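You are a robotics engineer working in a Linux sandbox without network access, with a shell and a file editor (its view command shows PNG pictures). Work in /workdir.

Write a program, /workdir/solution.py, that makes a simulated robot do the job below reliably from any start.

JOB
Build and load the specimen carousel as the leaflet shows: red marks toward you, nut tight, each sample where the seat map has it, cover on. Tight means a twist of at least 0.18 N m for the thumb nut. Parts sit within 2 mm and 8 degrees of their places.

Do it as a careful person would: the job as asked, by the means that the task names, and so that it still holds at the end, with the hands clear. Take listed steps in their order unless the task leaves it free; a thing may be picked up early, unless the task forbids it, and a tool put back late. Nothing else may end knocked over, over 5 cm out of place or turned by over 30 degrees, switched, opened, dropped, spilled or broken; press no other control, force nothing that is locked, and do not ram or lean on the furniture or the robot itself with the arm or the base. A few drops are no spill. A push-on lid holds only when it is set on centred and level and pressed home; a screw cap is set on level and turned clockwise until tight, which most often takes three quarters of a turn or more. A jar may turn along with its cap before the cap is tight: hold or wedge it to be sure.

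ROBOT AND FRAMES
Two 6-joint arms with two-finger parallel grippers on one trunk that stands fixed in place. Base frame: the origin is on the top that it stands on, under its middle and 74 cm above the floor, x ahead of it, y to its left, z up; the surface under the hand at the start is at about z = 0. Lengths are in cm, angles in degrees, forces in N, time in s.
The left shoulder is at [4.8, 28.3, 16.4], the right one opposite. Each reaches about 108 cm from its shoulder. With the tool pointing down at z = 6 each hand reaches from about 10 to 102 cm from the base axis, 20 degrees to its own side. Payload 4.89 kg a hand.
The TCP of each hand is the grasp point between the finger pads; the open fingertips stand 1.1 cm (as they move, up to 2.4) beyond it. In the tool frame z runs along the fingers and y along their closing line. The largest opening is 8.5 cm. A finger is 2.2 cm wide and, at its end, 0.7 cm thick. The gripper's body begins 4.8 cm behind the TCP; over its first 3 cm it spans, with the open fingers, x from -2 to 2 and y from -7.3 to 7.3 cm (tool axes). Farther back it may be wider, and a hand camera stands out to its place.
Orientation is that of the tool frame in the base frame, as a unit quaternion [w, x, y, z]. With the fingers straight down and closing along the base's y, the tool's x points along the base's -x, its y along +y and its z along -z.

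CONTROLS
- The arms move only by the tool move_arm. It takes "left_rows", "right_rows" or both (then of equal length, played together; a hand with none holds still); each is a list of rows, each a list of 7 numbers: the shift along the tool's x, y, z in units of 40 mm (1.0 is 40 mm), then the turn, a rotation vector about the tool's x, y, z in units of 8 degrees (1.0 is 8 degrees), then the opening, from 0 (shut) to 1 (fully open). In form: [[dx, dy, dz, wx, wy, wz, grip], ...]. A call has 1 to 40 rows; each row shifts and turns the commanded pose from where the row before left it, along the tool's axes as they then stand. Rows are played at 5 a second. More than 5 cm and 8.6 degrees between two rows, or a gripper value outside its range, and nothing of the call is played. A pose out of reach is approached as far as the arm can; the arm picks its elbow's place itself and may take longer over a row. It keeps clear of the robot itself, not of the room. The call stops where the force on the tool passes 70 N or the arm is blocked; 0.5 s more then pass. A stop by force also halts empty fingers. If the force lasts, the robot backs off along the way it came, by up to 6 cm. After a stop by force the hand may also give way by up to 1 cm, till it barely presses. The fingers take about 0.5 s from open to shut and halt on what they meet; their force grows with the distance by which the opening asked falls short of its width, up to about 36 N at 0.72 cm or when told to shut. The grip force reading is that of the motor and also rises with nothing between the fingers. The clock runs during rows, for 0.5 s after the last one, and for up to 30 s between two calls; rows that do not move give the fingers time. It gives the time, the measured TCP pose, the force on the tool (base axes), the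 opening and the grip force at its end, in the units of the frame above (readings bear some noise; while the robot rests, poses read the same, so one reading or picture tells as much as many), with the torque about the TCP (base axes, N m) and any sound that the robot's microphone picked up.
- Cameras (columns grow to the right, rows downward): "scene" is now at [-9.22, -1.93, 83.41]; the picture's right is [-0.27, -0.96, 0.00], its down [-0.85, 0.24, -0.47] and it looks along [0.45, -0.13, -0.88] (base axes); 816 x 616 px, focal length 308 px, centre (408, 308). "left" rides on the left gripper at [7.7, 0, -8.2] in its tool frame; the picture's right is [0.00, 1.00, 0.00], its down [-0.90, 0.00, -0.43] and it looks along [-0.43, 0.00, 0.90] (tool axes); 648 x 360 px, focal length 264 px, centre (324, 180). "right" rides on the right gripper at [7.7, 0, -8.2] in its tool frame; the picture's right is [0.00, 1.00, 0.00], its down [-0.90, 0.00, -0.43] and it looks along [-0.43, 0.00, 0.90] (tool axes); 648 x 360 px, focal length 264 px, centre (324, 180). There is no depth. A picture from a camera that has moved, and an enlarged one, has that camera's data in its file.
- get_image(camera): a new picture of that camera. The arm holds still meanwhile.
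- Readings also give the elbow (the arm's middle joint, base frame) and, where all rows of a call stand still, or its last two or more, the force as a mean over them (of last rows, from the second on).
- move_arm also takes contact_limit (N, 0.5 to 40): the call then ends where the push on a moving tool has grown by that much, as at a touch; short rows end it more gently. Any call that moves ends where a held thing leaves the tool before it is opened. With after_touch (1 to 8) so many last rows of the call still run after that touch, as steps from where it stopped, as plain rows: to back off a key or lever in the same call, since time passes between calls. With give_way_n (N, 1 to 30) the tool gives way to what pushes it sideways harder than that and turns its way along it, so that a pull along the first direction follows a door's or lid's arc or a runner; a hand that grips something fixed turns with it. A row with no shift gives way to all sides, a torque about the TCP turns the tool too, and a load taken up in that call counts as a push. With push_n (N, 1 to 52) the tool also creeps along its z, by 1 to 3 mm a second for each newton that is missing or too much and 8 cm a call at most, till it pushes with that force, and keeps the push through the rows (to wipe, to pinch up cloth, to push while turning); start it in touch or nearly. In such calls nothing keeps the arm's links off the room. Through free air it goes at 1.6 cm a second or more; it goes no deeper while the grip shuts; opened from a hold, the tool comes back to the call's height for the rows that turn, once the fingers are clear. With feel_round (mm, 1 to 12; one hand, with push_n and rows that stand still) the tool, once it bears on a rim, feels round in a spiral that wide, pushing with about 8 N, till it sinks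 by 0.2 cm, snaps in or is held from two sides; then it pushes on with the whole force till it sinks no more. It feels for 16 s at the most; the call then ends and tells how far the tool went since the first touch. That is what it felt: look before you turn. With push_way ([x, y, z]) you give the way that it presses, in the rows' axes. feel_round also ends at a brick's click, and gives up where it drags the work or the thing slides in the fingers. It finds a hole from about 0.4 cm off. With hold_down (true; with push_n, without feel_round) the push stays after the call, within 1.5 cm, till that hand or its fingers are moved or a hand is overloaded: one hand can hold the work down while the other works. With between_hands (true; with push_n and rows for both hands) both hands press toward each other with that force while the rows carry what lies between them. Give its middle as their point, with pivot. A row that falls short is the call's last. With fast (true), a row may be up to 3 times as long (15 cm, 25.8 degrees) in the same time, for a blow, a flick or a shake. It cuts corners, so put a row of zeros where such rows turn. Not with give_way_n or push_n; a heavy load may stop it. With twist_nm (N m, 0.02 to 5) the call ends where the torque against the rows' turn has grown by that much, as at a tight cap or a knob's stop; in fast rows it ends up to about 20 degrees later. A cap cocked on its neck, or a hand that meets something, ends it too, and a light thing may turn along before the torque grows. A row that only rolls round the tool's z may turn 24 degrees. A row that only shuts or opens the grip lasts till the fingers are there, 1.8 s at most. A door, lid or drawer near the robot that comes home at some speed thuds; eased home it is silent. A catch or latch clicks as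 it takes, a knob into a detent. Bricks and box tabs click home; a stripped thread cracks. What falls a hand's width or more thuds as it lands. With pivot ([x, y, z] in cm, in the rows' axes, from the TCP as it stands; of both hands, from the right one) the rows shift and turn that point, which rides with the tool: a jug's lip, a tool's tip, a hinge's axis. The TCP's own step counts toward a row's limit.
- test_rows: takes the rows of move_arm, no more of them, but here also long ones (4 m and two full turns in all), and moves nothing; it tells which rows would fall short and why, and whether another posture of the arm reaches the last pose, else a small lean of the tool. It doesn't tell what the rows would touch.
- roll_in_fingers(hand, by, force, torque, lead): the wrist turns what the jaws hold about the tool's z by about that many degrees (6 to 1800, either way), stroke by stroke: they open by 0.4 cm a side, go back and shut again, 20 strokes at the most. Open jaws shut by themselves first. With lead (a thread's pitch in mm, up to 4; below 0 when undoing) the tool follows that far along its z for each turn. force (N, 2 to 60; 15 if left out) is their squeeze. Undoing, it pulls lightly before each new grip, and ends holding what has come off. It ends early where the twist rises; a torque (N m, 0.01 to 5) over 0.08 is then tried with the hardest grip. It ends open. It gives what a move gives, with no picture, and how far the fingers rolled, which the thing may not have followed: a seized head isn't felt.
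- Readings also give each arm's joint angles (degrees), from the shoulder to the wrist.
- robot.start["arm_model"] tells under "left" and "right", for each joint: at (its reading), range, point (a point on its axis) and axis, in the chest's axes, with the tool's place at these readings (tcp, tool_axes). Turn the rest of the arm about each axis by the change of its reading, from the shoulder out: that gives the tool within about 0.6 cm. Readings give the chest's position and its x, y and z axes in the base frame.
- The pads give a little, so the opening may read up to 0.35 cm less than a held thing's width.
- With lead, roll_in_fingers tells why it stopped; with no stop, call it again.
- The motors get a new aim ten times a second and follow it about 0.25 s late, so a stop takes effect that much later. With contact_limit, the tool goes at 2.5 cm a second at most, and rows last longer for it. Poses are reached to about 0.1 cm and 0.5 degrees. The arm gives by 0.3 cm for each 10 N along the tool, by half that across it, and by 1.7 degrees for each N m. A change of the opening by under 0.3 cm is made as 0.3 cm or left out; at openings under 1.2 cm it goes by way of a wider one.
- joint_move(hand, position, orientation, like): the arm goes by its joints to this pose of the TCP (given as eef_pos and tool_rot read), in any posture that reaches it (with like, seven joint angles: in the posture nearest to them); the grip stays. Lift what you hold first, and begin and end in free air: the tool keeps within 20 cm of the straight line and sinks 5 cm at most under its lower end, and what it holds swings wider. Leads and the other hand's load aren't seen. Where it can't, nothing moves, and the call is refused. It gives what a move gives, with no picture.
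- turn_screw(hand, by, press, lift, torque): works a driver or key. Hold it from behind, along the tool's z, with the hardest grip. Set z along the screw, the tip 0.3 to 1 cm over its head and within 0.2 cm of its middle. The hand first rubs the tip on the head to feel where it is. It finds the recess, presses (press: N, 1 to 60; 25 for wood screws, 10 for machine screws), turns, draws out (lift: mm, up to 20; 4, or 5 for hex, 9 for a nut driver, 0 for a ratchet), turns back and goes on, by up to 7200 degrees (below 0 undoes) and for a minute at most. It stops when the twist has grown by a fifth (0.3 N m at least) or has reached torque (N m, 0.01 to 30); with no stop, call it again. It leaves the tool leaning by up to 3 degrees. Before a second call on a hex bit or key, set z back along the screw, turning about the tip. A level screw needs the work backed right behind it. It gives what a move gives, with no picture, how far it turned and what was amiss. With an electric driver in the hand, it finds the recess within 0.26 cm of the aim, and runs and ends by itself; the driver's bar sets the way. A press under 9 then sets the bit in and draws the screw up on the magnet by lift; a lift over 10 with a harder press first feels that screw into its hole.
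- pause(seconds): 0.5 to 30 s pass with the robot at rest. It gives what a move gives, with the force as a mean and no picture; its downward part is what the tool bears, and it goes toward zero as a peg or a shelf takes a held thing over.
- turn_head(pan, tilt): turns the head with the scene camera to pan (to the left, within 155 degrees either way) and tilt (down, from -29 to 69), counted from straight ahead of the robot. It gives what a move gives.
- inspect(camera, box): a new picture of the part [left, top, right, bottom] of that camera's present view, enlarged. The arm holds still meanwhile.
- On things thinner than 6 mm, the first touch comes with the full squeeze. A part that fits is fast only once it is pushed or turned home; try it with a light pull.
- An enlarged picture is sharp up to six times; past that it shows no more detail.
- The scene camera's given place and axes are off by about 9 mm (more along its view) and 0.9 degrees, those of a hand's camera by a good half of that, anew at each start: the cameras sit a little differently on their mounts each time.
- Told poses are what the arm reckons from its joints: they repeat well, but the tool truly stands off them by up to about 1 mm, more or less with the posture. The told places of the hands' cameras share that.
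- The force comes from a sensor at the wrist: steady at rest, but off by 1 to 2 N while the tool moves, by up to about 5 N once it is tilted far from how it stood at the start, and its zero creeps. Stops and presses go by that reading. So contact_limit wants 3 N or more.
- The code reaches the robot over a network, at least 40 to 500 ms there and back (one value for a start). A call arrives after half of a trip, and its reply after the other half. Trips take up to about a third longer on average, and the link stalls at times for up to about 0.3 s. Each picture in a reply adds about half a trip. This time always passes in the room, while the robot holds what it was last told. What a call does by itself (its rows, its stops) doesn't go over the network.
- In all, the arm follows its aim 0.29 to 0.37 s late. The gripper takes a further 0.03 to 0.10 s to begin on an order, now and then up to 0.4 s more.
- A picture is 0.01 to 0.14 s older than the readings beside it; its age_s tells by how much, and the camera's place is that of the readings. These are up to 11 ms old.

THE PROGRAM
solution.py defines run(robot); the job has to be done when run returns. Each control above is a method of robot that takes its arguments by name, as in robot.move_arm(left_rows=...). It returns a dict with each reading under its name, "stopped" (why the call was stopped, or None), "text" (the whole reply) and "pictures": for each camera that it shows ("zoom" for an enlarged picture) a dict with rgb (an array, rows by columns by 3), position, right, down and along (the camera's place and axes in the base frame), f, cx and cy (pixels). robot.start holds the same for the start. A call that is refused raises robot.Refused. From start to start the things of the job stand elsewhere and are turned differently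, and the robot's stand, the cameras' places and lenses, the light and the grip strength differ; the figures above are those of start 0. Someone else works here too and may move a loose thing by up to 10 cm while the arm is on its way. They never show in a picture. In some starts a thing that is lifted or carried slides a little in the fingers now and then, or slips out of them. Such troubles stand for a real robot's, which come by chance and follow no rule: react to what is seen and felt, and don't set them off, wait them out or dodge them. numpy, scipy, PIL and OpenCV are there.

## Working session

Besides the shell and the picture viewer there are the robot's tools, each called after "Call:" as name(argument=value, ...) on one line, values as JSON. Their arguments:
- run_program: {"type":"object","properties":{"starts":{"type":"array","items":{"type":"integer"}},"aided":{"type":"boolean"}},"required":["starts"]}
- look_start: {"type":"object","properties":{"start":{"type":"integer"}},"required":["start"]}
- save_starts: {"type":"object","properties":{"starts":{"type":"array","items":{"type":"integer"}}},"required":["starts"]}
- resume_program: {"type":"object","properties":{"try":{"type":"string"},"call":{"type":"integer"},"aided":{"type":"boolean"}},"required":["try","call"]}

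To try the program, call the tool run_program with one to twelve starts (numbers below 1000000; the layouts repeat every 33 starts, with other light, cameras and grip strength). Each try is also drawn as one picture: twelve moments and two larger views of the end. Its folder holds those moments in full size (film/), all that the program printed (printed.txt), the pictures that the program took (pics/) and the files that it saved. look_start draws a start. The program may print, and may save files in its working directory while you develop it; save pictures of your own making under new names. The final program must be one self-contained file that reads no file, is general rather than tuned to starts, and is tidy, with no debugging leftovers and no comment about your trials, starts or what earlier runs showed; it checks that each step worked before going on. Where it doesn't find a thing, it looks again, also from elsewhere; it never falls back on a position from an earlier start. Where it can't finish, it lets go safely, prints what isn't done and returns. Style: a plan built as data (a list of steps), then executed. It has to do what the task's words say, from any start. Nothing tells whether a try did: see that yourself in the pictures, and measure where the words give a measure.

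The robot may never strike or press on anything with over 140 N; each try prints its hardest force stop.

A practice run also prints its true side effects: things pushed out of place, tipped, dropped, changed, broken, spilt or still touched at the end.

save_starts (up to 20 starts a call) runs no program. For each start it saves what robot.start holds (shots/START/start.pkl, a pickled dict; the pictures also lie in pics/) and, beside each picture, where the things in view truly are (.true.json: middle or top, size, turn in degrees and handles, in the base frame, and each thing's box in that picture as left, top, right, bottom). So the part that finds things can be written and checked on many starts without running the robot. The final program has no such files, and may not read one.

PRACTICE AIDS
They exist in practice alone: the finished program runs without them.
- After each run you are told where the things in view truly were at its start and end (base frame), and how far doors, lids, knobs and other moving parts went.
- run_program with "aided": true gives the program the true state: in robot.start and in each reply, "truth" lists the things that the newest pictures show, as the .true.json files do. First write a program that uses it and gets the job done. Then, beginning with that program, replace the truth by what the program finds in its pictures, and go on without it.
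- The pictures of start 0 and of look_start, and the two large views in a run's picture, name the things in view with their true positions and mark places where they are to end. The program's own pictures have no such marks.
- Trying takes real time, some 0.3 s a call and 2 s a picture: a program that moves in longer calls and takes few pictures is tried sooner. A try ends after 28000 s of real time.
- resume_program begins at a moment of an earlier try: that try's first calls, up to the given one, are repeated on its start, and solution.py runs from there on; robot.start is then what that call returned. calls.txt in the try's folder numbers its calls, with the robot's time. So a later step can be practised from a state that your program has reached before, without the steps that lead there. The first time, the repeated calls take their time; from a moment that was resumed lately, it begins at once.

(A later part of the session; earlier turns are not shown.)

```bash
cd /workdir; cat src/85_skills.py src/90_plan.py
```

```text
# ---------------------------------------------------------------- looking closely

def close_view(cell, hand, kind, pose, border):
    """An enlarged view of the thing, with the other things and the hand's load in the way."""
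    things = [(other, at) for other, at in cell.where.items() if other is not kind and other not in BOARDS]
    things += [(hand.held, hand.pose @ hand.hold)] if hand.held not in (None, kind) else []
    view = cell.look_at(hand, kind.outside(pose), border)
    return view.behind([body for other, at in things for body in other.shape.blockers(at)])


def refine(view, kind, pose, reach, lean):
    """The pose fitted in height too; lean is how far it may have tipped."""
    spin = 10 if kind.period else lean
    pose = fit(view, kind.shape, pose, reach, (1, 1, 0.001), (0.01, 0.01, spin))
    return fit(view, kind.shape, pose, 0.12, (1, 1, 0.3), (lean, lean, spin))


def borne_out(view, kind, pose):
    return agreement(view, kind.shape, pose) > least_fit(kind)


def any_spin(kind, pose):
    """A sample may have turned about its axis: its pose at the turns that look different."""
    spins = np.linspace(-0.4, 0.5, 10) * kind.period if kind.is_sample and kind.period else [0]
    return [pose @ upright((0, 0, 0), spin) for spin in spins]


def measure(cell, hand, kind, guess, lean=0.01):
    """The thing's pose near the guess, or None where the picture doesn't bear one out."""
    view = close_view(cell, hand, kind, guess, 0.6)
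    starts = guess, search(view, kind.shape, any_spin(kind, guess), 0.6, 0.05)
    pose = max((refine(view, kind, start, reach, lean) for start, reach in zip(starts, (0.25, 0.1))),
               key=lambda pose: evidence(view, kind.shape, pose))
    return pose if borne_out(view, kind, pose) else None


def best_fit(view, kind, starts):
    return max((fit(view, kind.shape, start, 0.15, (1, 1, 1), (10, 10, 10)) for start in starts),
               key=lambda pose: evidence(view, kind.shape, pose))


def measure_hold(cell, hand):
    """Finds how the load sits in the fingers: it may have slid down or swung about their closing line."""
    kind, guess = hand.held, hand.pose @ hand.hold
    view = close_view(cell, hand, kind, guess, 0.8)
    tips = place(hand.pose, UP * finger_length(hand.width))
    starts = [guess] + [
        search(view, kind.shape, [lifted(swung(guess, tips, turn(hand.pose[:3, 1], swing)), -slid)
                                  for swing in swings for slid in (0, 0.3, 0.6)], 0.5, 0.05)
        for swings in ((-3, 0, 3), (-28, -21, -14, -7), (7, 14, 21, 28))]
    pose = best_fit(view, kind, starts)
    pose = best_fit(view, kind, any_spin(kind, pose))
    if not borne_out(view, kind, pose):
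        raise Trouble(f"the {kind.name} doesn't show in the fingers")
    hand.hold = inverse(hand.pose) @ pose


def spun_like(pose, like, period):
    """Of the poses that look the same, the one that is turned most like the other."""
    between = like[:3, :3].T @ pose[:3, :3]
    spin = math.degrees(math.atan2(between[1, 0] - between[0, 1], between[0, 0] + between[1, 1]))
    return pose @ upright((0, 0, 0), (wrap(spin, period) if period else 0) - spin)


def facing_like(kind, pose, like):
    """The two faces of a ring that lies on its side can't be told apart, so it is taken to face as it did."""
    turned_over = abs(pose[2, 2]) < 0.5 and pose[:3, 2] @ like[:3, 2] < -0.5
    return pose @ pose_of(UP * kind.height, turn([1, 0, 0], 180)) if turned_over else pose


def examine(cell, hand, kind):
    """Brings what is known of a loose part up to date; it may have been moved, or taken for another."""
    before = cell.where[kind]
    middle, view = kind.middle(before), close_view(cell, hand, kind, before, 1.2)
    cell.lose(kind)
    if kind in SMALL:
        finding = Finding(cell, view, middle, 0.7)
        take_note(cell, [finding] * (finding.clarity > FAIR_FIT))
        if kind in (SLEEVE, NUT) and kind in cell.where:
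            cell.where[kind] = facing_like(kind, cell.where[kind], before)
        return
    pose = settle(view, kind, before, 0.3)
    if cell.setbacks or agreement(view, kind.shape, pose) < least_fit(kind) + 0.05:
        note_large(cell, view, kind, middle, 1.2)
    else:
        cell.where[kind] = indexed(view, pose) if kind is TURRET else pose


def is_near(kind, pose, other, shift, swing):
    angle = np.linalg.norm(turn_vector(pose[:3, :3].T @ other[:3, :3]))
    return np.linalg.norm(kind.middle(pose) - kind.middle(other)) < shift and angle < swing


# ---------------------------------------------------------------- handling the parts

NUT_PITCH, NUT_TORQUE = 1.25, 0.25
HOLDING_FORCE, MOST_WRIGGLES = 38, 20


def approach(cell, move):
    """Brings the open fingers over the part and gives its pose; None if it lies otherwise than planned."""
    hand, kind, grip = move.hand, move.kind, move.grip
    planned = cell.where[kind]
    hand.opening = grip.width + grip.spare
    ahead = [planned @ grip.tool, move.place.pose @ grip.tool]
    hidden = clearances(cell.solids([kind]), ahead[:1], SIGHT_LINE)[0] < -0.3 or cell.setbacks % 3 == 2
    if hidden:
        cell.face(kind.outside(planned), 17 + kind.radius, [hand])
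    else:
        cell.travel(hand, backed(ahead[0], HOVER), ahead)
    examine(cell, hand, kind)
    if kind not in cell.where:
        raise Trouble(f"the {kind.name} isn't where it was")
    seen = spun_like(cell.where[kind], planned, kind.period if move.place.onto or kind not in SMALL else 0)
    if not is_near(kind, seen, planned, 0.5, 7 if tilt_of(planned) < 20 else 14):
        return None
    if hidden:
        cell.travel(hand, backed(seen @ grip.tool, HOVER), ahead)
    hand.move(backed(seen @ grip.tool, HOVER - 1))
    return seen


def shut_on(cell, move, pose):
    """Goes down on the part from just above and shuts the fingers on it."""
    hand, kind, grip = move.hand, move.kind, move.grip
    tool = pose @ grip.tool
    shallow = lowest_of(tool, finger_balls(grip.width)) < floor_at(cell, kind.middle(pose), kind)[0] + 0.15
    hand.move(lifted(tool, -0.2 if shallow else -0.05 * min(cell.setbacks, 3)), 0.5, contact_limit=8)
    if np.linalg.norm(hand.pose[:3, 3] - tool[:3, 3]) > 0.35:
        raise Trouble(f"the fingers met something on their way to the {kind.name}")
    hand.set_opening(0)
    if abs(hand.width - grip.width) > grip.play:
        raise Trouble(f"the fingers shut to {hand.width:.1f} cm on the {kind.name}")


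def pick(cell, move, pose):
    hand, kind = move.hand, move.kind
    shut_on(cell, move, pose)
    hand.held, hand.hold = kind, inverse(hand.pose) @ pose
    del cell.where[kind]
    on_carousel = gap(hand.pose[:3, 3], cell.where[STAND][:3, 3]) < 2
    if not hand.move(lifted(hand.pose, FITS[kind].above if on_carousel else 1.8), 0.5, contact_limit=30):
        let_go(cell, hand, hand.force[2])
        raise Trouble(f"the {kind.name} didn't come up with the hand")


def lower(hand, tool, force):
    """Goes down toward the pose till the tool bears that force, and tells how far above the pose it is then."""
    hand.move(lifted(tool, -0.35), 0.3, contact_limit=force)
    return hand.pose[2, 3] - tool[2, 3]


def let_go(cell, hand, unloaded):
    """Eases off till the tool bears about what it did when unloaded, then opens the fingers and draws them away."""
    ease = 0.03 * (hand.force[2] - unloaded - 2)
    if ease > 0.1:
        hand.move(lifted(hand.pose, ease))
    cell.where[hand.held], hand.held = hand.pose @ hand.hold, None
    hand.set_opening(hand.width + SPARE_TO_LET_GO)
    hand.move(backed(hand.pose, 3), 1.5)


def as_seen(cell, hand, spot):
    """The place as this camera sees it from here, going by the part that takes the load up."""
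    known = cell.where[spot.onto]
    seen = measure(cell, hand, spot.onto, known)
    if seen is None:
        if spot.onto is RACK:
            cell.lose(RACK)
        raise Trouble(f"the {spot.onto.name} doesn't show where it should")
    pose = seen @ inverse(known) @ spot.pose
    return Place(pose, spot.floor + pose[2, 3] - spot.pose[2, 3], spot.onto)


def engage(cell, hand, spot):
    """Lowers the load till it has gone in; gives its place as seen, and the force from before it touched."""
    kind, fit = hand.held, FITS[hand.held]
    for _ in range(3):
        unloaded = hand.force[2]
        measure_hold(cell, hand)
        seen, grip = as_seen(cell, hand, spot), Grip(inverse(hand.hold), hand.width)
        tool, drop = seen.pose @ grip.tool, drop_of(seen, grip)
        room = clearances(cell.solids(), [lifted(spot.pose @ grip.tool, drop + 0.2)], grip.fingers(0.3))[0]
        if drop > HIGHEST_DROP + 0.1 or room < 0 or lean_of(tool) > (STEEPEST_LEAN + 8 if spot.onto is RACK else fit.lean):
            raise Trouble(f"the {kind.name} sits badly in the fingers")
        if fit.aside or not is_near(kind, hand.pose @ hand.hold, lifted(seen.pose, fit.above), 1, 4):
            hand.move(lifted(tool, fit.above))
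        for height in (0.6, 0.25):
            hand.move(lifted(tool, fit.entry + height))
        height = lower(hand, lifted(tool, drop), 10) + drop
        for options in ({}, {"feel_round": 3}) if kind is not NUT else ():
            if height > max(fit.engaged * bool(options), drop + 0.15):
                hand.press(15, **options)
                height = hand.pose[2, 3] - tool[2, 3]
        if height <= max(fit.engaged, drop + 0.15):
            return seen.pose, unloaded
        hand.move(lifted(hand.pose, fit.above - height + 0.3), 1.0)
        hand.move(lookout(kind, spot, tool))
    raise Trouble(f"the {kind.name} doesn't go in")


def screw_down(cell, hand):
    cell.where[NUT], hand.held = hand.pose @ hand.hold, None
    for _ in range(5):
        hand.read(hand.robot.roll_in_fingers(hand=hand.side, by=720, force=20, torque=NUT_TORQUE, lead=NUT_PITCH))
        hand.opening = hand.width
        if hand.width < FITS[NUT].width:
            raise Trouble("the thumb nut isn't between the fingers")
        if "torque asked" in (hand.stopped or ""):
            hand.move(backed(hand.pose, 3), 1.5)
            return
    raise Trouble("the thumb nut doesn't come tight")


def sits_at(cell, hand, kind, seat, seen, play=0.2):
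    """Whether the picture shows the part at its seat, which this camera sees at seen. Notes where the part is."""
    pose = measure(cell, hand, kind, seen, 3)
    if pose is None:
        return False
    miss, sight = kind.middle(pose) - kind.middle(seen), unit(kind.middle(seen) - hand.view_from(hand.pose).eye)
    if kind in SMALL:
        miss -= 0.7 * (miss @ sight) * sight
    pose = seat @ inverse(seen) @ pose
    sits = np.linalg.norm(miss) < play and tilt_of(pose) < 5 and is_near(kind, spun_like(pose, seat, kind.period), seat, 1, 7.5)
    cell.where[kind] = spun_like(seat, pose, 0) if sits else pose
    return sits


def sits_on_second_look(cell, hand, kind, spot):
    hand = cell.face(kind.outside(spot.pose), 16 + kind.radius, taken=[hand.view_from(hand.pose).eye])
    return sits_at(cell, hand, kind, spot.pose, as_seen(cell, hand, spot).pose)


def put(cell, hand, spot):
    kind, tool = hand.held, spot.pose @ inverse(hand.hold)
    cell.travel(hand, lookout(kind, spot, tool), [tool])
    if spot.onto is None:
        unloaded = hand.force[2]
        lower(hand, tool, 4)
        let_go(cell, hand, unloaded)
        return
    seen, unloaded = engage(cell, hand, spot)
    if kind is NUT:
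        screw_down(cell, hand)
    else:
        let_go(cell, hand, unloaded)
    if not (sits_at(cell, hand, kind, spot.pose, seen) or sits_on_second_look(cell, hand, kind, spot)):
        raise Trouble(f"the {kind.name} doesn't sit right")
    if spot.onto is not RACK:
        cell.mounted.append(kind)


def carry(cell, move, pose):
    pick(cell, move, pose)
    put(cell, move.hand, move.place)


def wriggle(hand, way):
    """Twists what the fingers hold to and fro, and urges it along the way."""
    centred = hand.pose[:3, :3]
    for _ in range(4):
        tool, steps = pose_of(hand.pose[:3, 3], centred), np.linspace(0.05, 0.22, len(WRIGGLE))
        hand.move(tool)
        hand.follow([shifted(twisted(tool, roll), step * unit(way)) for roll, step in zip(WRIGGLE, steps)])
        if hand.width < 0.7:
            return


def hold_rack(cell, hand, tool, way):
    """Has the other hand press the rack down, and gives that hand."""
    helper, hover = cell.other(hand), hand.pose
    helper.opening = SURVEY_OPENING
    for hold in islice(bearings_on_rack(cell, hand, tool, way), 5):
        if cell.drive(helper, backed(hold, 4)) or cell.reach(helper, backed(hold, 4)) and cell.drive(hand, hover):
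            break
    else:
        raise Trouble("the two hands can't both get at the rack")
    helper.move(hold)
    unloaded = helper.force[2]
    helper.press(HOLDING_FORCE, hold_down=True)
    if helper.force[2] - unloaded < HOLDING_FORCE / 3:
        cell.lose(RACK)
        raise Trouble("the other hand doesn't bear on the rack")
    return helper


def loosen(cell, move, pose):
    """Works a jammed sample some way toward the nearest hole while the other hand holds the rack down.

    The rack creeps along by about half of the hand's way all the same, so it is drawn back to where it belongs.
    """
    hand, kind, tool, rack = move.hand, move.kind, pose @ move.grip.tool, cell.where[RACK]
    way = (as_seen(cell, hand, move.place).pose - pose)[:3, 3] * [1, 1, 0]
    if np.linalg.norm(way) < HOLE_PLAY:
        cell.where[kind] = move.place.pose
        return
    cell.racks_seen.append(rack)
    if len(cell.racks_seen) > MOST_WRIGGLES:
        raise Trouble(f"the {kind.name} stays jammed in the rack")
    helper = hold_rack(cell, hand, tool, way)
    shut_on(cell, move, pose)
    wriggle(hand, way)
    helper.move(backed(helper.pose, HOVER), 1.0)
    if hand.width > 0.7:
        back = spun_like(cell.racks_seen[0], rack, RACK.period) @ inverse(rack)
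        goal = back @ shifted(tool, (hand.pose - tool)[:3, 3] * [0.5, 0.5, 0])
        hand.move(lifted(goal, hand.pose[2, 3] - goal[2, 3]), 0.3, contact_limit=10)
    hand.set_opening(move.grip.width + move.grip.spare)
    hand.move(backed(hand.pose, HOVER), 1.5)
    onlooker = cell.face(RACK.outside(rack), 20 + RACK.radius)
    view = close_view(cell, onlooker, RACK, rack, 2.5)
    cell.lose(RACK)
    cell.lose(kind)
    note_large(cell, view, RACK, RACK.middle(rack), 2.5)


def set_down(cell, hand):
    """Sets aside a load that is still in the hand: upright if that can be done, else as it hangs."""
    kind, places_for = hand.held, asides(cell, hand.held, hand.pose[:3, 3])
    for lay in (None, 0) if cell.setbacks < 4 else (0,):
        grip = Grip(inverse(hand.hold), hand.width, lay=lay)
        _, spot = best_place(cell, hand, kind, grip, places_for(grip), hand.joints)
        if spot:
            put(cell, hand, spot)
            return
    raise Trouble(f"no place to set the {kind.name} down")


def recover(cell):
    """After a setback: notes a lost load, opens empty fingers, and lifts a hand that is down among the things."""
    for hand in cell.hands:
        if hand.held and hand.width < 0.7:
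            cell.last_seen[hand.held], hand.held = hand.pose[:3, 3], None
        if hand.held is None and hand.opening == 0:
            hand.set_opening(max(SURVEY_OPENING, hand.width + SPARE_TO_LET_GO))
        if cell.space(hand).room([hand.pose]) < 1:
            hand.move(lifted(hand.pose, 4), 1.0, contact_limit=30)


def work_on(cell, kind, done, next_move, make=carry):
    """Moves the part, and whatever stands in its way, till done() holds."""
    for _ in range(14):
        loaded = [hand for hand in cell.hands if hand.held]
        if loaded:
            set_down(cell, loaded[0])
        elif cell.missing():
            explore(cell, cell.last_seen[cell.missing()[0]], (9, 9))
        elif done():
            return
        elif (move := next_move(cell, kind)) is None:
            examine(cell, cell.face(kind.outside(cell.where[kind]), 20 + kind.radius), kind)
            raise Trouble(f"no way to grip the {kind.name}")
        elif (pose := approach(cell, move)) is not None:
            make(cell, move, pose)
    raise Trouble(f"the {kind.name} can't be brought to its place")
# ---------------------------------------------------------------- the plan

MOST_SETBACKS = 12


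def loosen_samples(cell):
    """Frees the samples that are jammed in the rack, while there is still room for both hands."""
    for kind in SAMPLES:
        work_on(cell, kind, lambda: not is_jammed(cell, kind), move_to_loosen, loosen)


def clear_stand(cell):
    """Sets aside the parts that the turret would cover."""
    for kind in PARTS[PARTS.index(TURRET) + 1:]:
        work_on(cell, kind, lambda: not would_be_covered(cell, kind), move_aside)


def mount(cell, kind):
    work_on(cell, kind, lambda: kind in cell.mounted, move_toward_seat)


def check_seats(cell):
    """Looks at every sample once more, and seats anew any that has been disturbed."""
    for kind in SAMPLES:
        mount(cell, kind)
    hand = cell.face(TURRET.outside(cell.where[TURRET]), 19)
    spots = {kind: Place(cell.where[kind], 0.0, TURRET) for kind in SAMPLES}
    error = as_seen(cell, hand, Place(cell.where[TURRET], 0.0, TURRET)).pose - cell.where[TURRET]
    doubtful = [kind for kind, spot in spots.items()
                if not sits_at(cell, hand, kind, spot.pose, shifted(spot.pose, error[:3, 3]), 0.3)]
    cell.mounted = [kind for kind in cell.mounted if kind not in doubtful]
    for kind in doubtful:
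        if not sits_on_second_look(cell, hand, kind, spots[kind]):
            raise Trouble(f"the {kind.name} isn't in its seat")
        cell.mounted.append(kind)


def withdraw(cell):
    for hand in cell.hands:
        if hand.pose[2, 3] < 26:
            cell.reach(hand, lifted(hand.pose, 26 - hand.pose[2, 3])) or hand.move(backed(hand.pose, 5), contact_limit=15)


PLAN = [
    ("find the stand", survey),
    ("find the parts", find_parts),
    ("loosen jammed samples", loosen_samples),
    ("clear the stand", clear_stand),
    ("put the shuttle on the dowels", mount, SHUTTLE),
    ("put the sleeve on the post", mount, SLEEVE),
    ("put the turret on the post", mount, TURRET),
    ("screw the thumb nut tight", mount, NUT),
    *((f"put the {kind.name} in seat {seat}", mount, kind) for seat, kind in enumerate(SAMPLES, 1)),
    ("check the seats", check_seats),
    ("put the cover on", mount, COVER),
    ("take the hands clear", withdraw),
]


def carry_out(cell, action, *arguments):
    """Does one step, and takes it up again after each setback; tells whether it came to its end."""
    for cell.setbacks in range(MOST_SETBACKS):
        try:
            if cell.setbacks:
                recover(cell)
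            action(cell, *arguments)
            return True
        except cell.troubles as trouble:
            print(f"Setback: {trouble}")
    return False


def give_up(cell):
    """Sets down whatever is held and takes the hands clear, as far as that can be done."""
    with suppress(*cell.troubles):
        recover(cell)
        for hand in cell.hands:
            if hand.held:
                set_down(cell, hand)
    with suppress(*cell.troubles):
        withdraw(cell)


def run(robot):
    cell = Cell(robot)
    for index, (name, *step) in enumerate(PLAN):
        if not carry_out(cell, *step):
            give_up(cell)
            print("Not done: " + "; ".join(name for name, *_ in PLAN[index:]))
            return
        print(f"Done: {name}")
```

```bash
cd /workdir; cat src/20_shapes.py src/55_cell.py
```

```text
# ---------------------------------------------------------------- the parts
# Each part's frame has its origin under its middle and, once in place, x toward the back.

STAND_HALF, STAND_PLATE, STAND_TOP, DOWEL_TOP = (4.45, 6.12), 1.0, 3.5, 4.5
SHUTTLE_TOP, POST_TOP, INDEX_AT = 1.4, 5.5, 1.85
SLEEVE_TOP, NUT_TOP = 1.2, 1.2
FLANGE_TOP, PLATE_TOP, HUB_TOP, SEAT_CIRCLE = 0.17, 0.8, 2.0, 4.3
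PIN_TOP, DISC_TOP, SAMPLE_TOP, DISC_RADIUS = 0.84, 1.2, 2.07, 0.95
COVER_TOP, KNOB_TOP = 3.7, 5.4
RACK_HALF, RACK_TOP = (4.4, 11.2), 1.6
TABLE_COLOUR = np.array([160.0, 145.0, 112.0])
DOWELS = ((-0.6, 1.7), (-0.6, -1.7))


def stand_shape():
    shape = Shape(0.2).prism(rectangle(*STAND_HALF), 0, STAND_PLATE, foot=False)
    shape.prism(rectangle(2.36, 2.95), STAND_PLATE, STAND_TOP - 0.03)
    for screw in rectangle(3.5, 5.2):
        shape.ring(0.44, 1.25, screw)
    for at, radius in zip(DOWELS, (0.29, 0.19)):
        shape.barrel(radius, STAND_TOP, DOWEL_TOP - 0.11, at, foot=False).ring(radius - 0.11, DOWEL_TOP, at)
    return shape


def rack_shape():
    shape = Shape(0.3).prism(rectangle(*RACK_HALF), 0, RACK_TOP, foot=False)
    for x in (-2.3, 2.3):
        for y in range(-2, 3):
            shape.ring(0.17, RACK_TOP, (x, 4.5 * y))
    return shape


def shuttle_shape():
    shape = Shape(0.12).prism(rectangle(2.3, 2.7), 0, SHUTTLE_TOP, foot=False)
    for at, radius in zip(DOWELS, (0.34, 0.24)):
        shape.ring(radius, SHUTTLE_TOP, at)
    shape.barrel(0.4, SHUTTLE_TOP, POST_TOP - 0.15, foot=False, top=False).ring(0.3, POST_TOP)
    shape.barrel(0.2, SHUTTLE_TOP, 3.58, (INDEX_AT, 0), foot=False, top=False)
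    return shape.ring(0.08, 3.73, (INDEX_AT, 0))


def turret_shape():
    sunk = PLATE_TOP - 0.12
    shape = Shape(0.2).barrel(6.02, 0, FLANGE_TOP, foot=False).barrel(5.6, FLANGE_TOP, sunk, top=False)
    shape.ring(5.59, PLATE_TOP).barrel(1.22, PLATE_TOP, HUB_TOP).ring(0.43, HUB_TOP)
    for at, bore in [((INDEX_AT, 0), 0.23)] + [(seat, 0.17) for seat in circle(SEAT_CIRCLE, 10)]:
        shape.ring(bore + 0.08, PLATE_TOP, at).ring(bore, sunk, at)
    return shape


def turret_marks():
    """What tells the turret's seats apart: the index hole and the red arrow."""
    shape = Shape(0.07).ring(0.31, PLATE_TOP, (INDEX_AT, 0)).ring(0.23, PLATE_TOP - 0.12, (INDEX_AT, 0))
    for side in (-1, 1):
        shape.line([-2.3, 0, PLATE_TOP], [-1.35, side * 0.5, PLATE_TOP])
    shape.bodies.append(Convex.prism(circle(1.22, 24), PLATE_TOP, HUB_TOP))
    return shape


def sleeve_shape():
    shape = Shape(0.08).barrel(1.1, 0.02, SLEEVE_TOP - 0.04)
    return shape.ring(1.07, SLEEVE_TOP).ring(0.515, SLEEVE_TOP).ring(0.515, 0)


def nut_shape():
    """Its hole has the wider chamfer underneath."""
    shape = Shape(0.08).barrel(1.33, 0.1, NUT_TOP - 0.1)
    return shape.ring(1.22, NUT_TOP).ring(0.463, NUT_TOP).ring(1.22, 0).ring(0.535, 0)


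def cover_shape():
    shape = Shape(0.15).barrel(1.08, COVER_TOP, KNOB_TOP - 0.15, top=False).ring(0.95, KNOB_TOP)
    return shape.ring(6.0, COVER_TOP).ring(5.66, COVER_TOP - 0.23).ring(6.0, 0).ring(5.66, 0)


@cache
def sample_shape(sides):
    """With so many sides to its crystal: 0 for a round one, and None for the cup."""
    shape = Shape(0.07).barrel(0.16, 0, PIN_TOP, top=False).barrel(DISC_RADIUS, PIN_TOP, DISC_TOP)
    if sides is None:
        return shape.barrel(0.74, DISC_TOP, SAMPLE_TOP).ring(0.25, SAMPLE_TOP)
    if sides:
        return shape.prism(circle(0.82, sides) @ turn(UP, 90)[:2, :2], DISC_TOP, SAMPLE_TOP)
    return shape.barrel(0.74, DISC_TOP, SAMPLE_TOP)


@dataclass(eq=False)
class Kind:
    """A kind of thing: its edges, the room it takes up, and where it belongs on the stand."""
    name: str
    shape: Shape
    body: tuple                # layers of (low, high, half sizes, radius)
    seat: np.ndarray = None    # its final pose in the stand's frame
    period: float = 0.0        # the turn after which it looks the same; 0 for a round thing
    colour: tuple = None       # of a small thing; a sample's is that of its crystal
    tilts: tuple = (0,)        # at which it can come to rest

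    @property
    def height(self):
        return self.body[-1][1]

    @property
    def radius(self):
        return max(math.hypot(*half) + radius for _, _, half, radius in self.body)

    @property
    def is_sample(self):
        return self in SAMPLES

    def middle(self, pose):
        return place(pose, UP * self.height / 2)

    def solids(self, pose):
        return [Solid.standing(pose, *layer) for layer in self.body]

    def laid(self, rotation, middle, floor):
        """The pose that is turned so and rests on the floor, with its middle over that point."""
        pose = pose_of(middle - rotation @ UP * self.height / 2, rotation)
        return lifted(pose, floor - self.outside(pose)[:, 2].min())

    def outside(self, pose):
        return place(pose, self.hull[:, :3])

    @cached_property
    def rests(self):
        """For each tilt at which it can rest, the rotations in which it may lie so."""
        spins = np.arange(0, self.period or 1, 15 if self.is_sample else 3)
        return [[turn(bearing(side), tilt) @ turn(UP, spin) for side in range(0, 360 if tilt % 180 else 1, 18)
                 for spin in spins] for tilt in self.tilts]

    @cached_property
    def hull(self):
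        """Points on its outside, as balls with no radius."""
        rims = [(circle(radius, 12) if radius else rectangle(*half), z)
                for low, high, half, radius in self.body for z in (low, high)]
        return np.vstack([np.c_[rim, np.full(len(rim), z), np.zeros(len(rim))] for rim, z in rims])


def round_layer(low, high, radius):
    return low, high, (0, 0), radius


def sample_kind(name, seat, sides, colour):
    spot = SEAT_CIRCLE * bearing(180 + 36 * (seat - 1)) + UP * (TURRET_LEVEL + PLATE_TOP - PIN_TOP)
    body = (round_layer(0, PIN_TOP, 0.16), round_layer(PIN_TOP, DISC_TOP, DISC_RADIUS),
            round_layer(DISC_TOP, SAMPLE_TOP, 0.8))
    return Kind(name, sample_shape(sides), body, pose_of(spot), 360 / sides if sides else 0.0, colour, (0, 41, 106, 180))


TURRET_LEVEL = STAND_TOP + SHUTTLE_TOP + SLEEVE_TOP
STAND = Kind("stand", stand_shape(), ((0, STAND_PLATE, STAND_HALF, 0), (0, STAND_TOP, (2.4, 3.0), 0),
                                      (0, DOWEL_TOP, (0.9, 2.0), 0)), np.eye(4), 360)
RACK = Kind("rack", rack_shape(), ((0, RACK_TOP, RACK_HALF, 0),), period=180)
SHUTTLE = Kind("shuttle", shuttle_shape(), ((0, SHUTTLE_TOP, (2.3, 2.7), 0), (0, 3.8, (2.0, 0.3), 0),
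                                            round_layer(0, POST_TOP, 0.4)), pose_of(UP * STAND_TOP), 360)
SLEEVE = Kind("sleeve", sleeve_shape(), (round_layer(0, SLEEVE_TOP, 1.1),), pose_of(UP * (STAND_TOP + SHUTTLE_TOP)),
              colour=(198, 162, 49), tilts=(0, 90))
TURRET = Kind("turret", turret_shape(), (round_layer(0, PLATE_TOP, 6.03), round_layer(0, HUB_TOP, 1.21)),
              pose_of(UP * TURRET_LEVEL), 360)
NUT = Kind("thumb nut", nut_shape(), (round_layer(0, NUT_TOP, 1.33),), pose_of(UP * (TURRET_LEVEL + HUB_TOP)),
           colour=(68, 66, 63), tilts=(0, 90, 180))
COVER = Kind("cover", cover_shape(), (round_layer(0, COVER_TOP, 6.0), round_layer(0, KNOB_TOP, 1.07)),
             pose_of(UP * (TURRET_LEVEL + FLANGE_TOP)))
SAMPLES = [sample_kind(name, seat, sides, colour) for seat, (name, sides, colour) in enumerate([
    ("beam current cup", None, (163, 161, 154)),
    ("garnet", 6, (183, 57, 52)),
    ("alumina", 0, (223, 221, 211)),
    ("malachite", 4, (61, 145, 71)),
    ("sulphur", 5, (212, 197, 45)),
    ("graphite", 0, (53, 50, 47)),
    ("rhodonite", 4, (219, 144, 172)),
    ("azurite", 5, (60, 95, 189)),
    ("carnelian", 4, (220, 115, 40)),
    ("fluorite", 6, (113, 61, 157)),
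], 1)]
CUP, SMALL = SAMPLES[0], [SLEEVE, NUT, *SAMPLES]
PARTS = [SHUTTLE, SLEEVE, TURRET, NUT, *SAMPLES, COVER]


@dataclass
class Fit:
    """How a part is held and how it goes on."""
    width: float     # between the fingers
    lowest: float    # the level on the part that the fingertips stay above
    level: float     # where it is pinched when it lies on its side
    onto: Kind       # the part whose picture tells where the seat is
    entry: float     # the height above the seat at which it may first touch
    engaged: float   # the height below which it has gone in
    above: float     # the height from which the hand looks at the seat
    aside: float     # how far the hand draws its load out of the way for that
    lean: float      # how far the tool may lean as it goes on


FITS = {SHUTTLE: Fit(5.4, 0.08, 0.7, STAND, 1.0, 0.6, 2.4, 5, 30),
        SLEEVE: Fit(2.2, 0, 0.6, SHUTTLE, 4.1, 3.0, 5.3, 0, 30),
        TURRET: Fit(2.42, PLATE_TOP, 1.4, SHUTTLE, 2.9, 0.85, 4.3, 7, 30),
        NUT: Fit(2.6, 0, 0.6, TURRET, 0.9, 1.1, 2.1, 0, 4),
        COVER: Fit(2.14, COVER_TOP, 4.5, TURRET, 0.7, 0.4, 4.5, 7, 30),
        **dict.fromkeys(SAMPLES, Fit(2 * DISC_RADIUS, 0, (PIN_TOP + DISC_TOP) / 2, TURRET, PIN_TOP, 0.56, 2.3, 0, 18))}


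@dataclass(eq=False)
class Board:
    """A card that leans back over its foot plate."""
    half: tuple
    top: float
    lean: float

    def solids(self, pose):
        card = pose @ pose_of([-self.half[0], 0, 0], turn([0, 1, 0], self.lean)) @ pose_of([0.3, 0, 0])
        return [Solid.standing(pose, 0, 0.4, self.half),
                Solid.standing(card, 0, self.top / math.cos(math.radians(self.lean)), (0.3, self.half[1])),
                Solid.standing(pose @ pose_of([self.half[0] - 3.5, 0, 0]), 0, 18, (3.5, self.half[1]))]

    def rim(self, inset):
        """Points that far inside the card's foot and sides."""
        depth, width = self.half
        foot = [[inset - depth, y, 0] for y in np.linspace(2 - width, width - 2, 16)]
        slope = math.tan(math.radians(self.lean))
        return np.array(foot + [[z * slope - depth, side * (width - inset), z] for z in CARD_LEVELS for side in (-1, 1)])


CARD_LEVELS = (3, 6, 9, 12, 15, 18, 21, 24)
BOARDS = LEAFLET, SEAT_MAP = Board((9.65, 21.0), 26.6, 29.0), Board((8.2, 12.0), 25.7, 26.5)


def beyond_boards(stand):
    """The card of the next workplace, which stands back to back with the leaflet."""
    return Board((9.65, 20.3), 25.6, 29.0).solids(stand @ upright((52.3, 0, 0), 180))
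# ---------------------------------------------------------------- both arms among the things

PARKS = [np.array([pan, lift, elbow, lift + elbow, 90, roll], float) for lift, elbow in ((-20, 100), (-5, 35))
         for pan in (15, -10, -35, -70, -105, -135, -160) for roll in (0, 90)]


class Cell:
    """The two hands, and what is known of the table."""

    def __init__(self, robot):
        self.hands = [Hand(robot, "right"), Hand(robot, "left")]
        self.troubles = Trouble, robot.Refused
        self.where, self.mounted, self.last_seen, self.misfits = {}, [], {}, {}
        self.dice, self.setbacks, self.unknown, self.racks_seen = np.random.default_rng(0), 0, [], []

    def other(self, hand):
        return self.hands[hand is self.hands[0]]

    def loose(self):
        return [kind for kind in PARTS if kind in self.where and kind not in self.mounted]

    def missing(self):
        return [kind for kind in (RACK, *PARTS) if kind not in self.where]

    def lose(self, kind):
        self.last_seen[kind] = kind.middle(self.where.pop(kind))

    def doubt(self):
        """A random cost that grows with the setbacks in a step, so that no failed choice is made for ever."""
        return 0.4 * self.setbacks * self.dice.random()

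    def solids(self, without=()):
        known = [solid for kind, pose in self.where.items() if kind not in without for solid in kind.solids(pose)]
        return [TABLE, *MAST, *BOUNDS, *self.unknown, *known]

    def space(self, hand, bulk=None, without=(), parked=False):
        """With parked, only the other arm's foot counts, since the rest of it can make way."""
        other = self.other(hand).balls()
        return Space(hand.side, hand.bulk() if bulk is None else bulk, self.solids(without), other[:4] if parked else other)

    def parks(self, hand, needed, wished):
        """Poses at which the arm is clear of the needed balls and, if it may be, of the wished ones; the best first."""
        found = []
        for joints in PARKS:
            pose, *links = arm_at(hand.side, joints)
            arm = np.vstack([*links, placed_balls(pose, hand.bulk())])[4:]
            if ball_gap(arm, needed) > 2.5:
                effort = np.abs(joints - hand.joints) @ [1, 1, 1, 0, 0, 0.3]
                found.append((effort + 40 * max(0.0, 7 - ball_gap(arm, wished)), pose))
        return [pose for _, pose in sorted(found, key=lambda entry: entry[0])]

    def drive(self, hand, goal):
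        """Takes the first clear route that the arm can follow; False if there is none."""
        for path in islice(self.space(hand).routes(hand.pose, goal), 6):
            if not path or hand.can_follow(path):
                if not hand.follow(path):
                    raise Trouble(f"the {hand.side} arm was stopped on its way")
                return True
        return False

    def reach(self, hand, goal, ahead=()):
        """Brings the tool to the goal, with the other arm clear of the way and of the poses ahead; False if it can't."""
        other, space = self.other(hand), self.space(hand, parked=True)
        path = next(space.routes(hand.pose, goal), None)
        if path is None:
            return False
        needed, wished = (space.arm_balls([hand.pose, *poses, *ahead]) for poses in ([goal], path))
        if ball_gap(other.balls(), wished) > 6:
            return self.drive(hand, goal)
        return (any(self.drive(other, park) and self.drive(hand, goal) for park in self.parks(other, needed, wished)[:5])
                or ball_gap(other.balls(), needed) > 2 and self.drive(hand, goal))

    def travel(self, hand, goal, ahead=()):
        if not self.reach(hand, goal, ahead):
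            raise Trouble(f"no clear way for the {hand.side} arm")

    def furnished(self, hand, view):
        """The view with the other arm, the mast and the boards in the way."""
        tall = MAST + [solid for board in BOARDS if board in self.where for solid in board.solids(self.where[board])]
        view = view.behind([solid.blocker(0.3) for solid in tall])
        view.balls = np.vstack([view.balls, self.other(hand).balls()])
        return view

    def look_at(self, hand, points, border=0.5):
        return self.furnished(hand, hand.enlarge(hand.box_round(np.atleast_2d(points), border)))

    def viewpoints(self, points, distance, hands, taken):
        """Hands and poses from which the points show, the best first; eyes taken before are avoided."""
        middle, found = points.mean(0), []
        for hand in hands:
            space = self.space(hand, parked=True)
            for yaw, pitch in product(range(0, 360, 30), (0, 18, -18)):
                turned = pose_of(rotation=tool_down(yaw, pitch))
                pose = shifted(turned, middle - place(turned @ hand.camera, distance * unit([0, -0.12, 1])))
                if space.room([pose]) < 1.5:
                    continue
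                view = self.furnished(hand, hand.view_from(pose))
                view.balls = np.vstack([view.balls[:-len(hand.balls())], space.other])
                alike = max((unit(eye - middle) @ unit(view.eye - middle) for eye in taken), default=0.0)
                effort = np.abs(joints_for(hand.side, pose) - hand.joints) @ [1, 1, 1, 0, 0, 0.5]
                merit = view.resolves(points).mean() - 3 * max(0.0, alike - 0.82) - effort / 1500 - abs(pitch) / 500
                found.append((merit, hand, pose))
        return [(hand, pose) for _, hand, pose in sorted(found, key=lambda entry: -entry[0])]

    def bring_camera(self, points, distance, hands, taken):
        """Brings a camera to where it sees the points, and tells whose it is; None if none can get there."""
        return next((hand for hand, pose in self.viewpoints(points, distance, hands, taken)[:6] if self.reach(hand, pose)), None)

    def face(self, points, distance, hands=None, taken=()):
        hand = self.bring_camera(points, distance, hands or self.hands, taken)
        if hand is None:
            raise Trouble("no camera can be brought to look there")
        return hand
```

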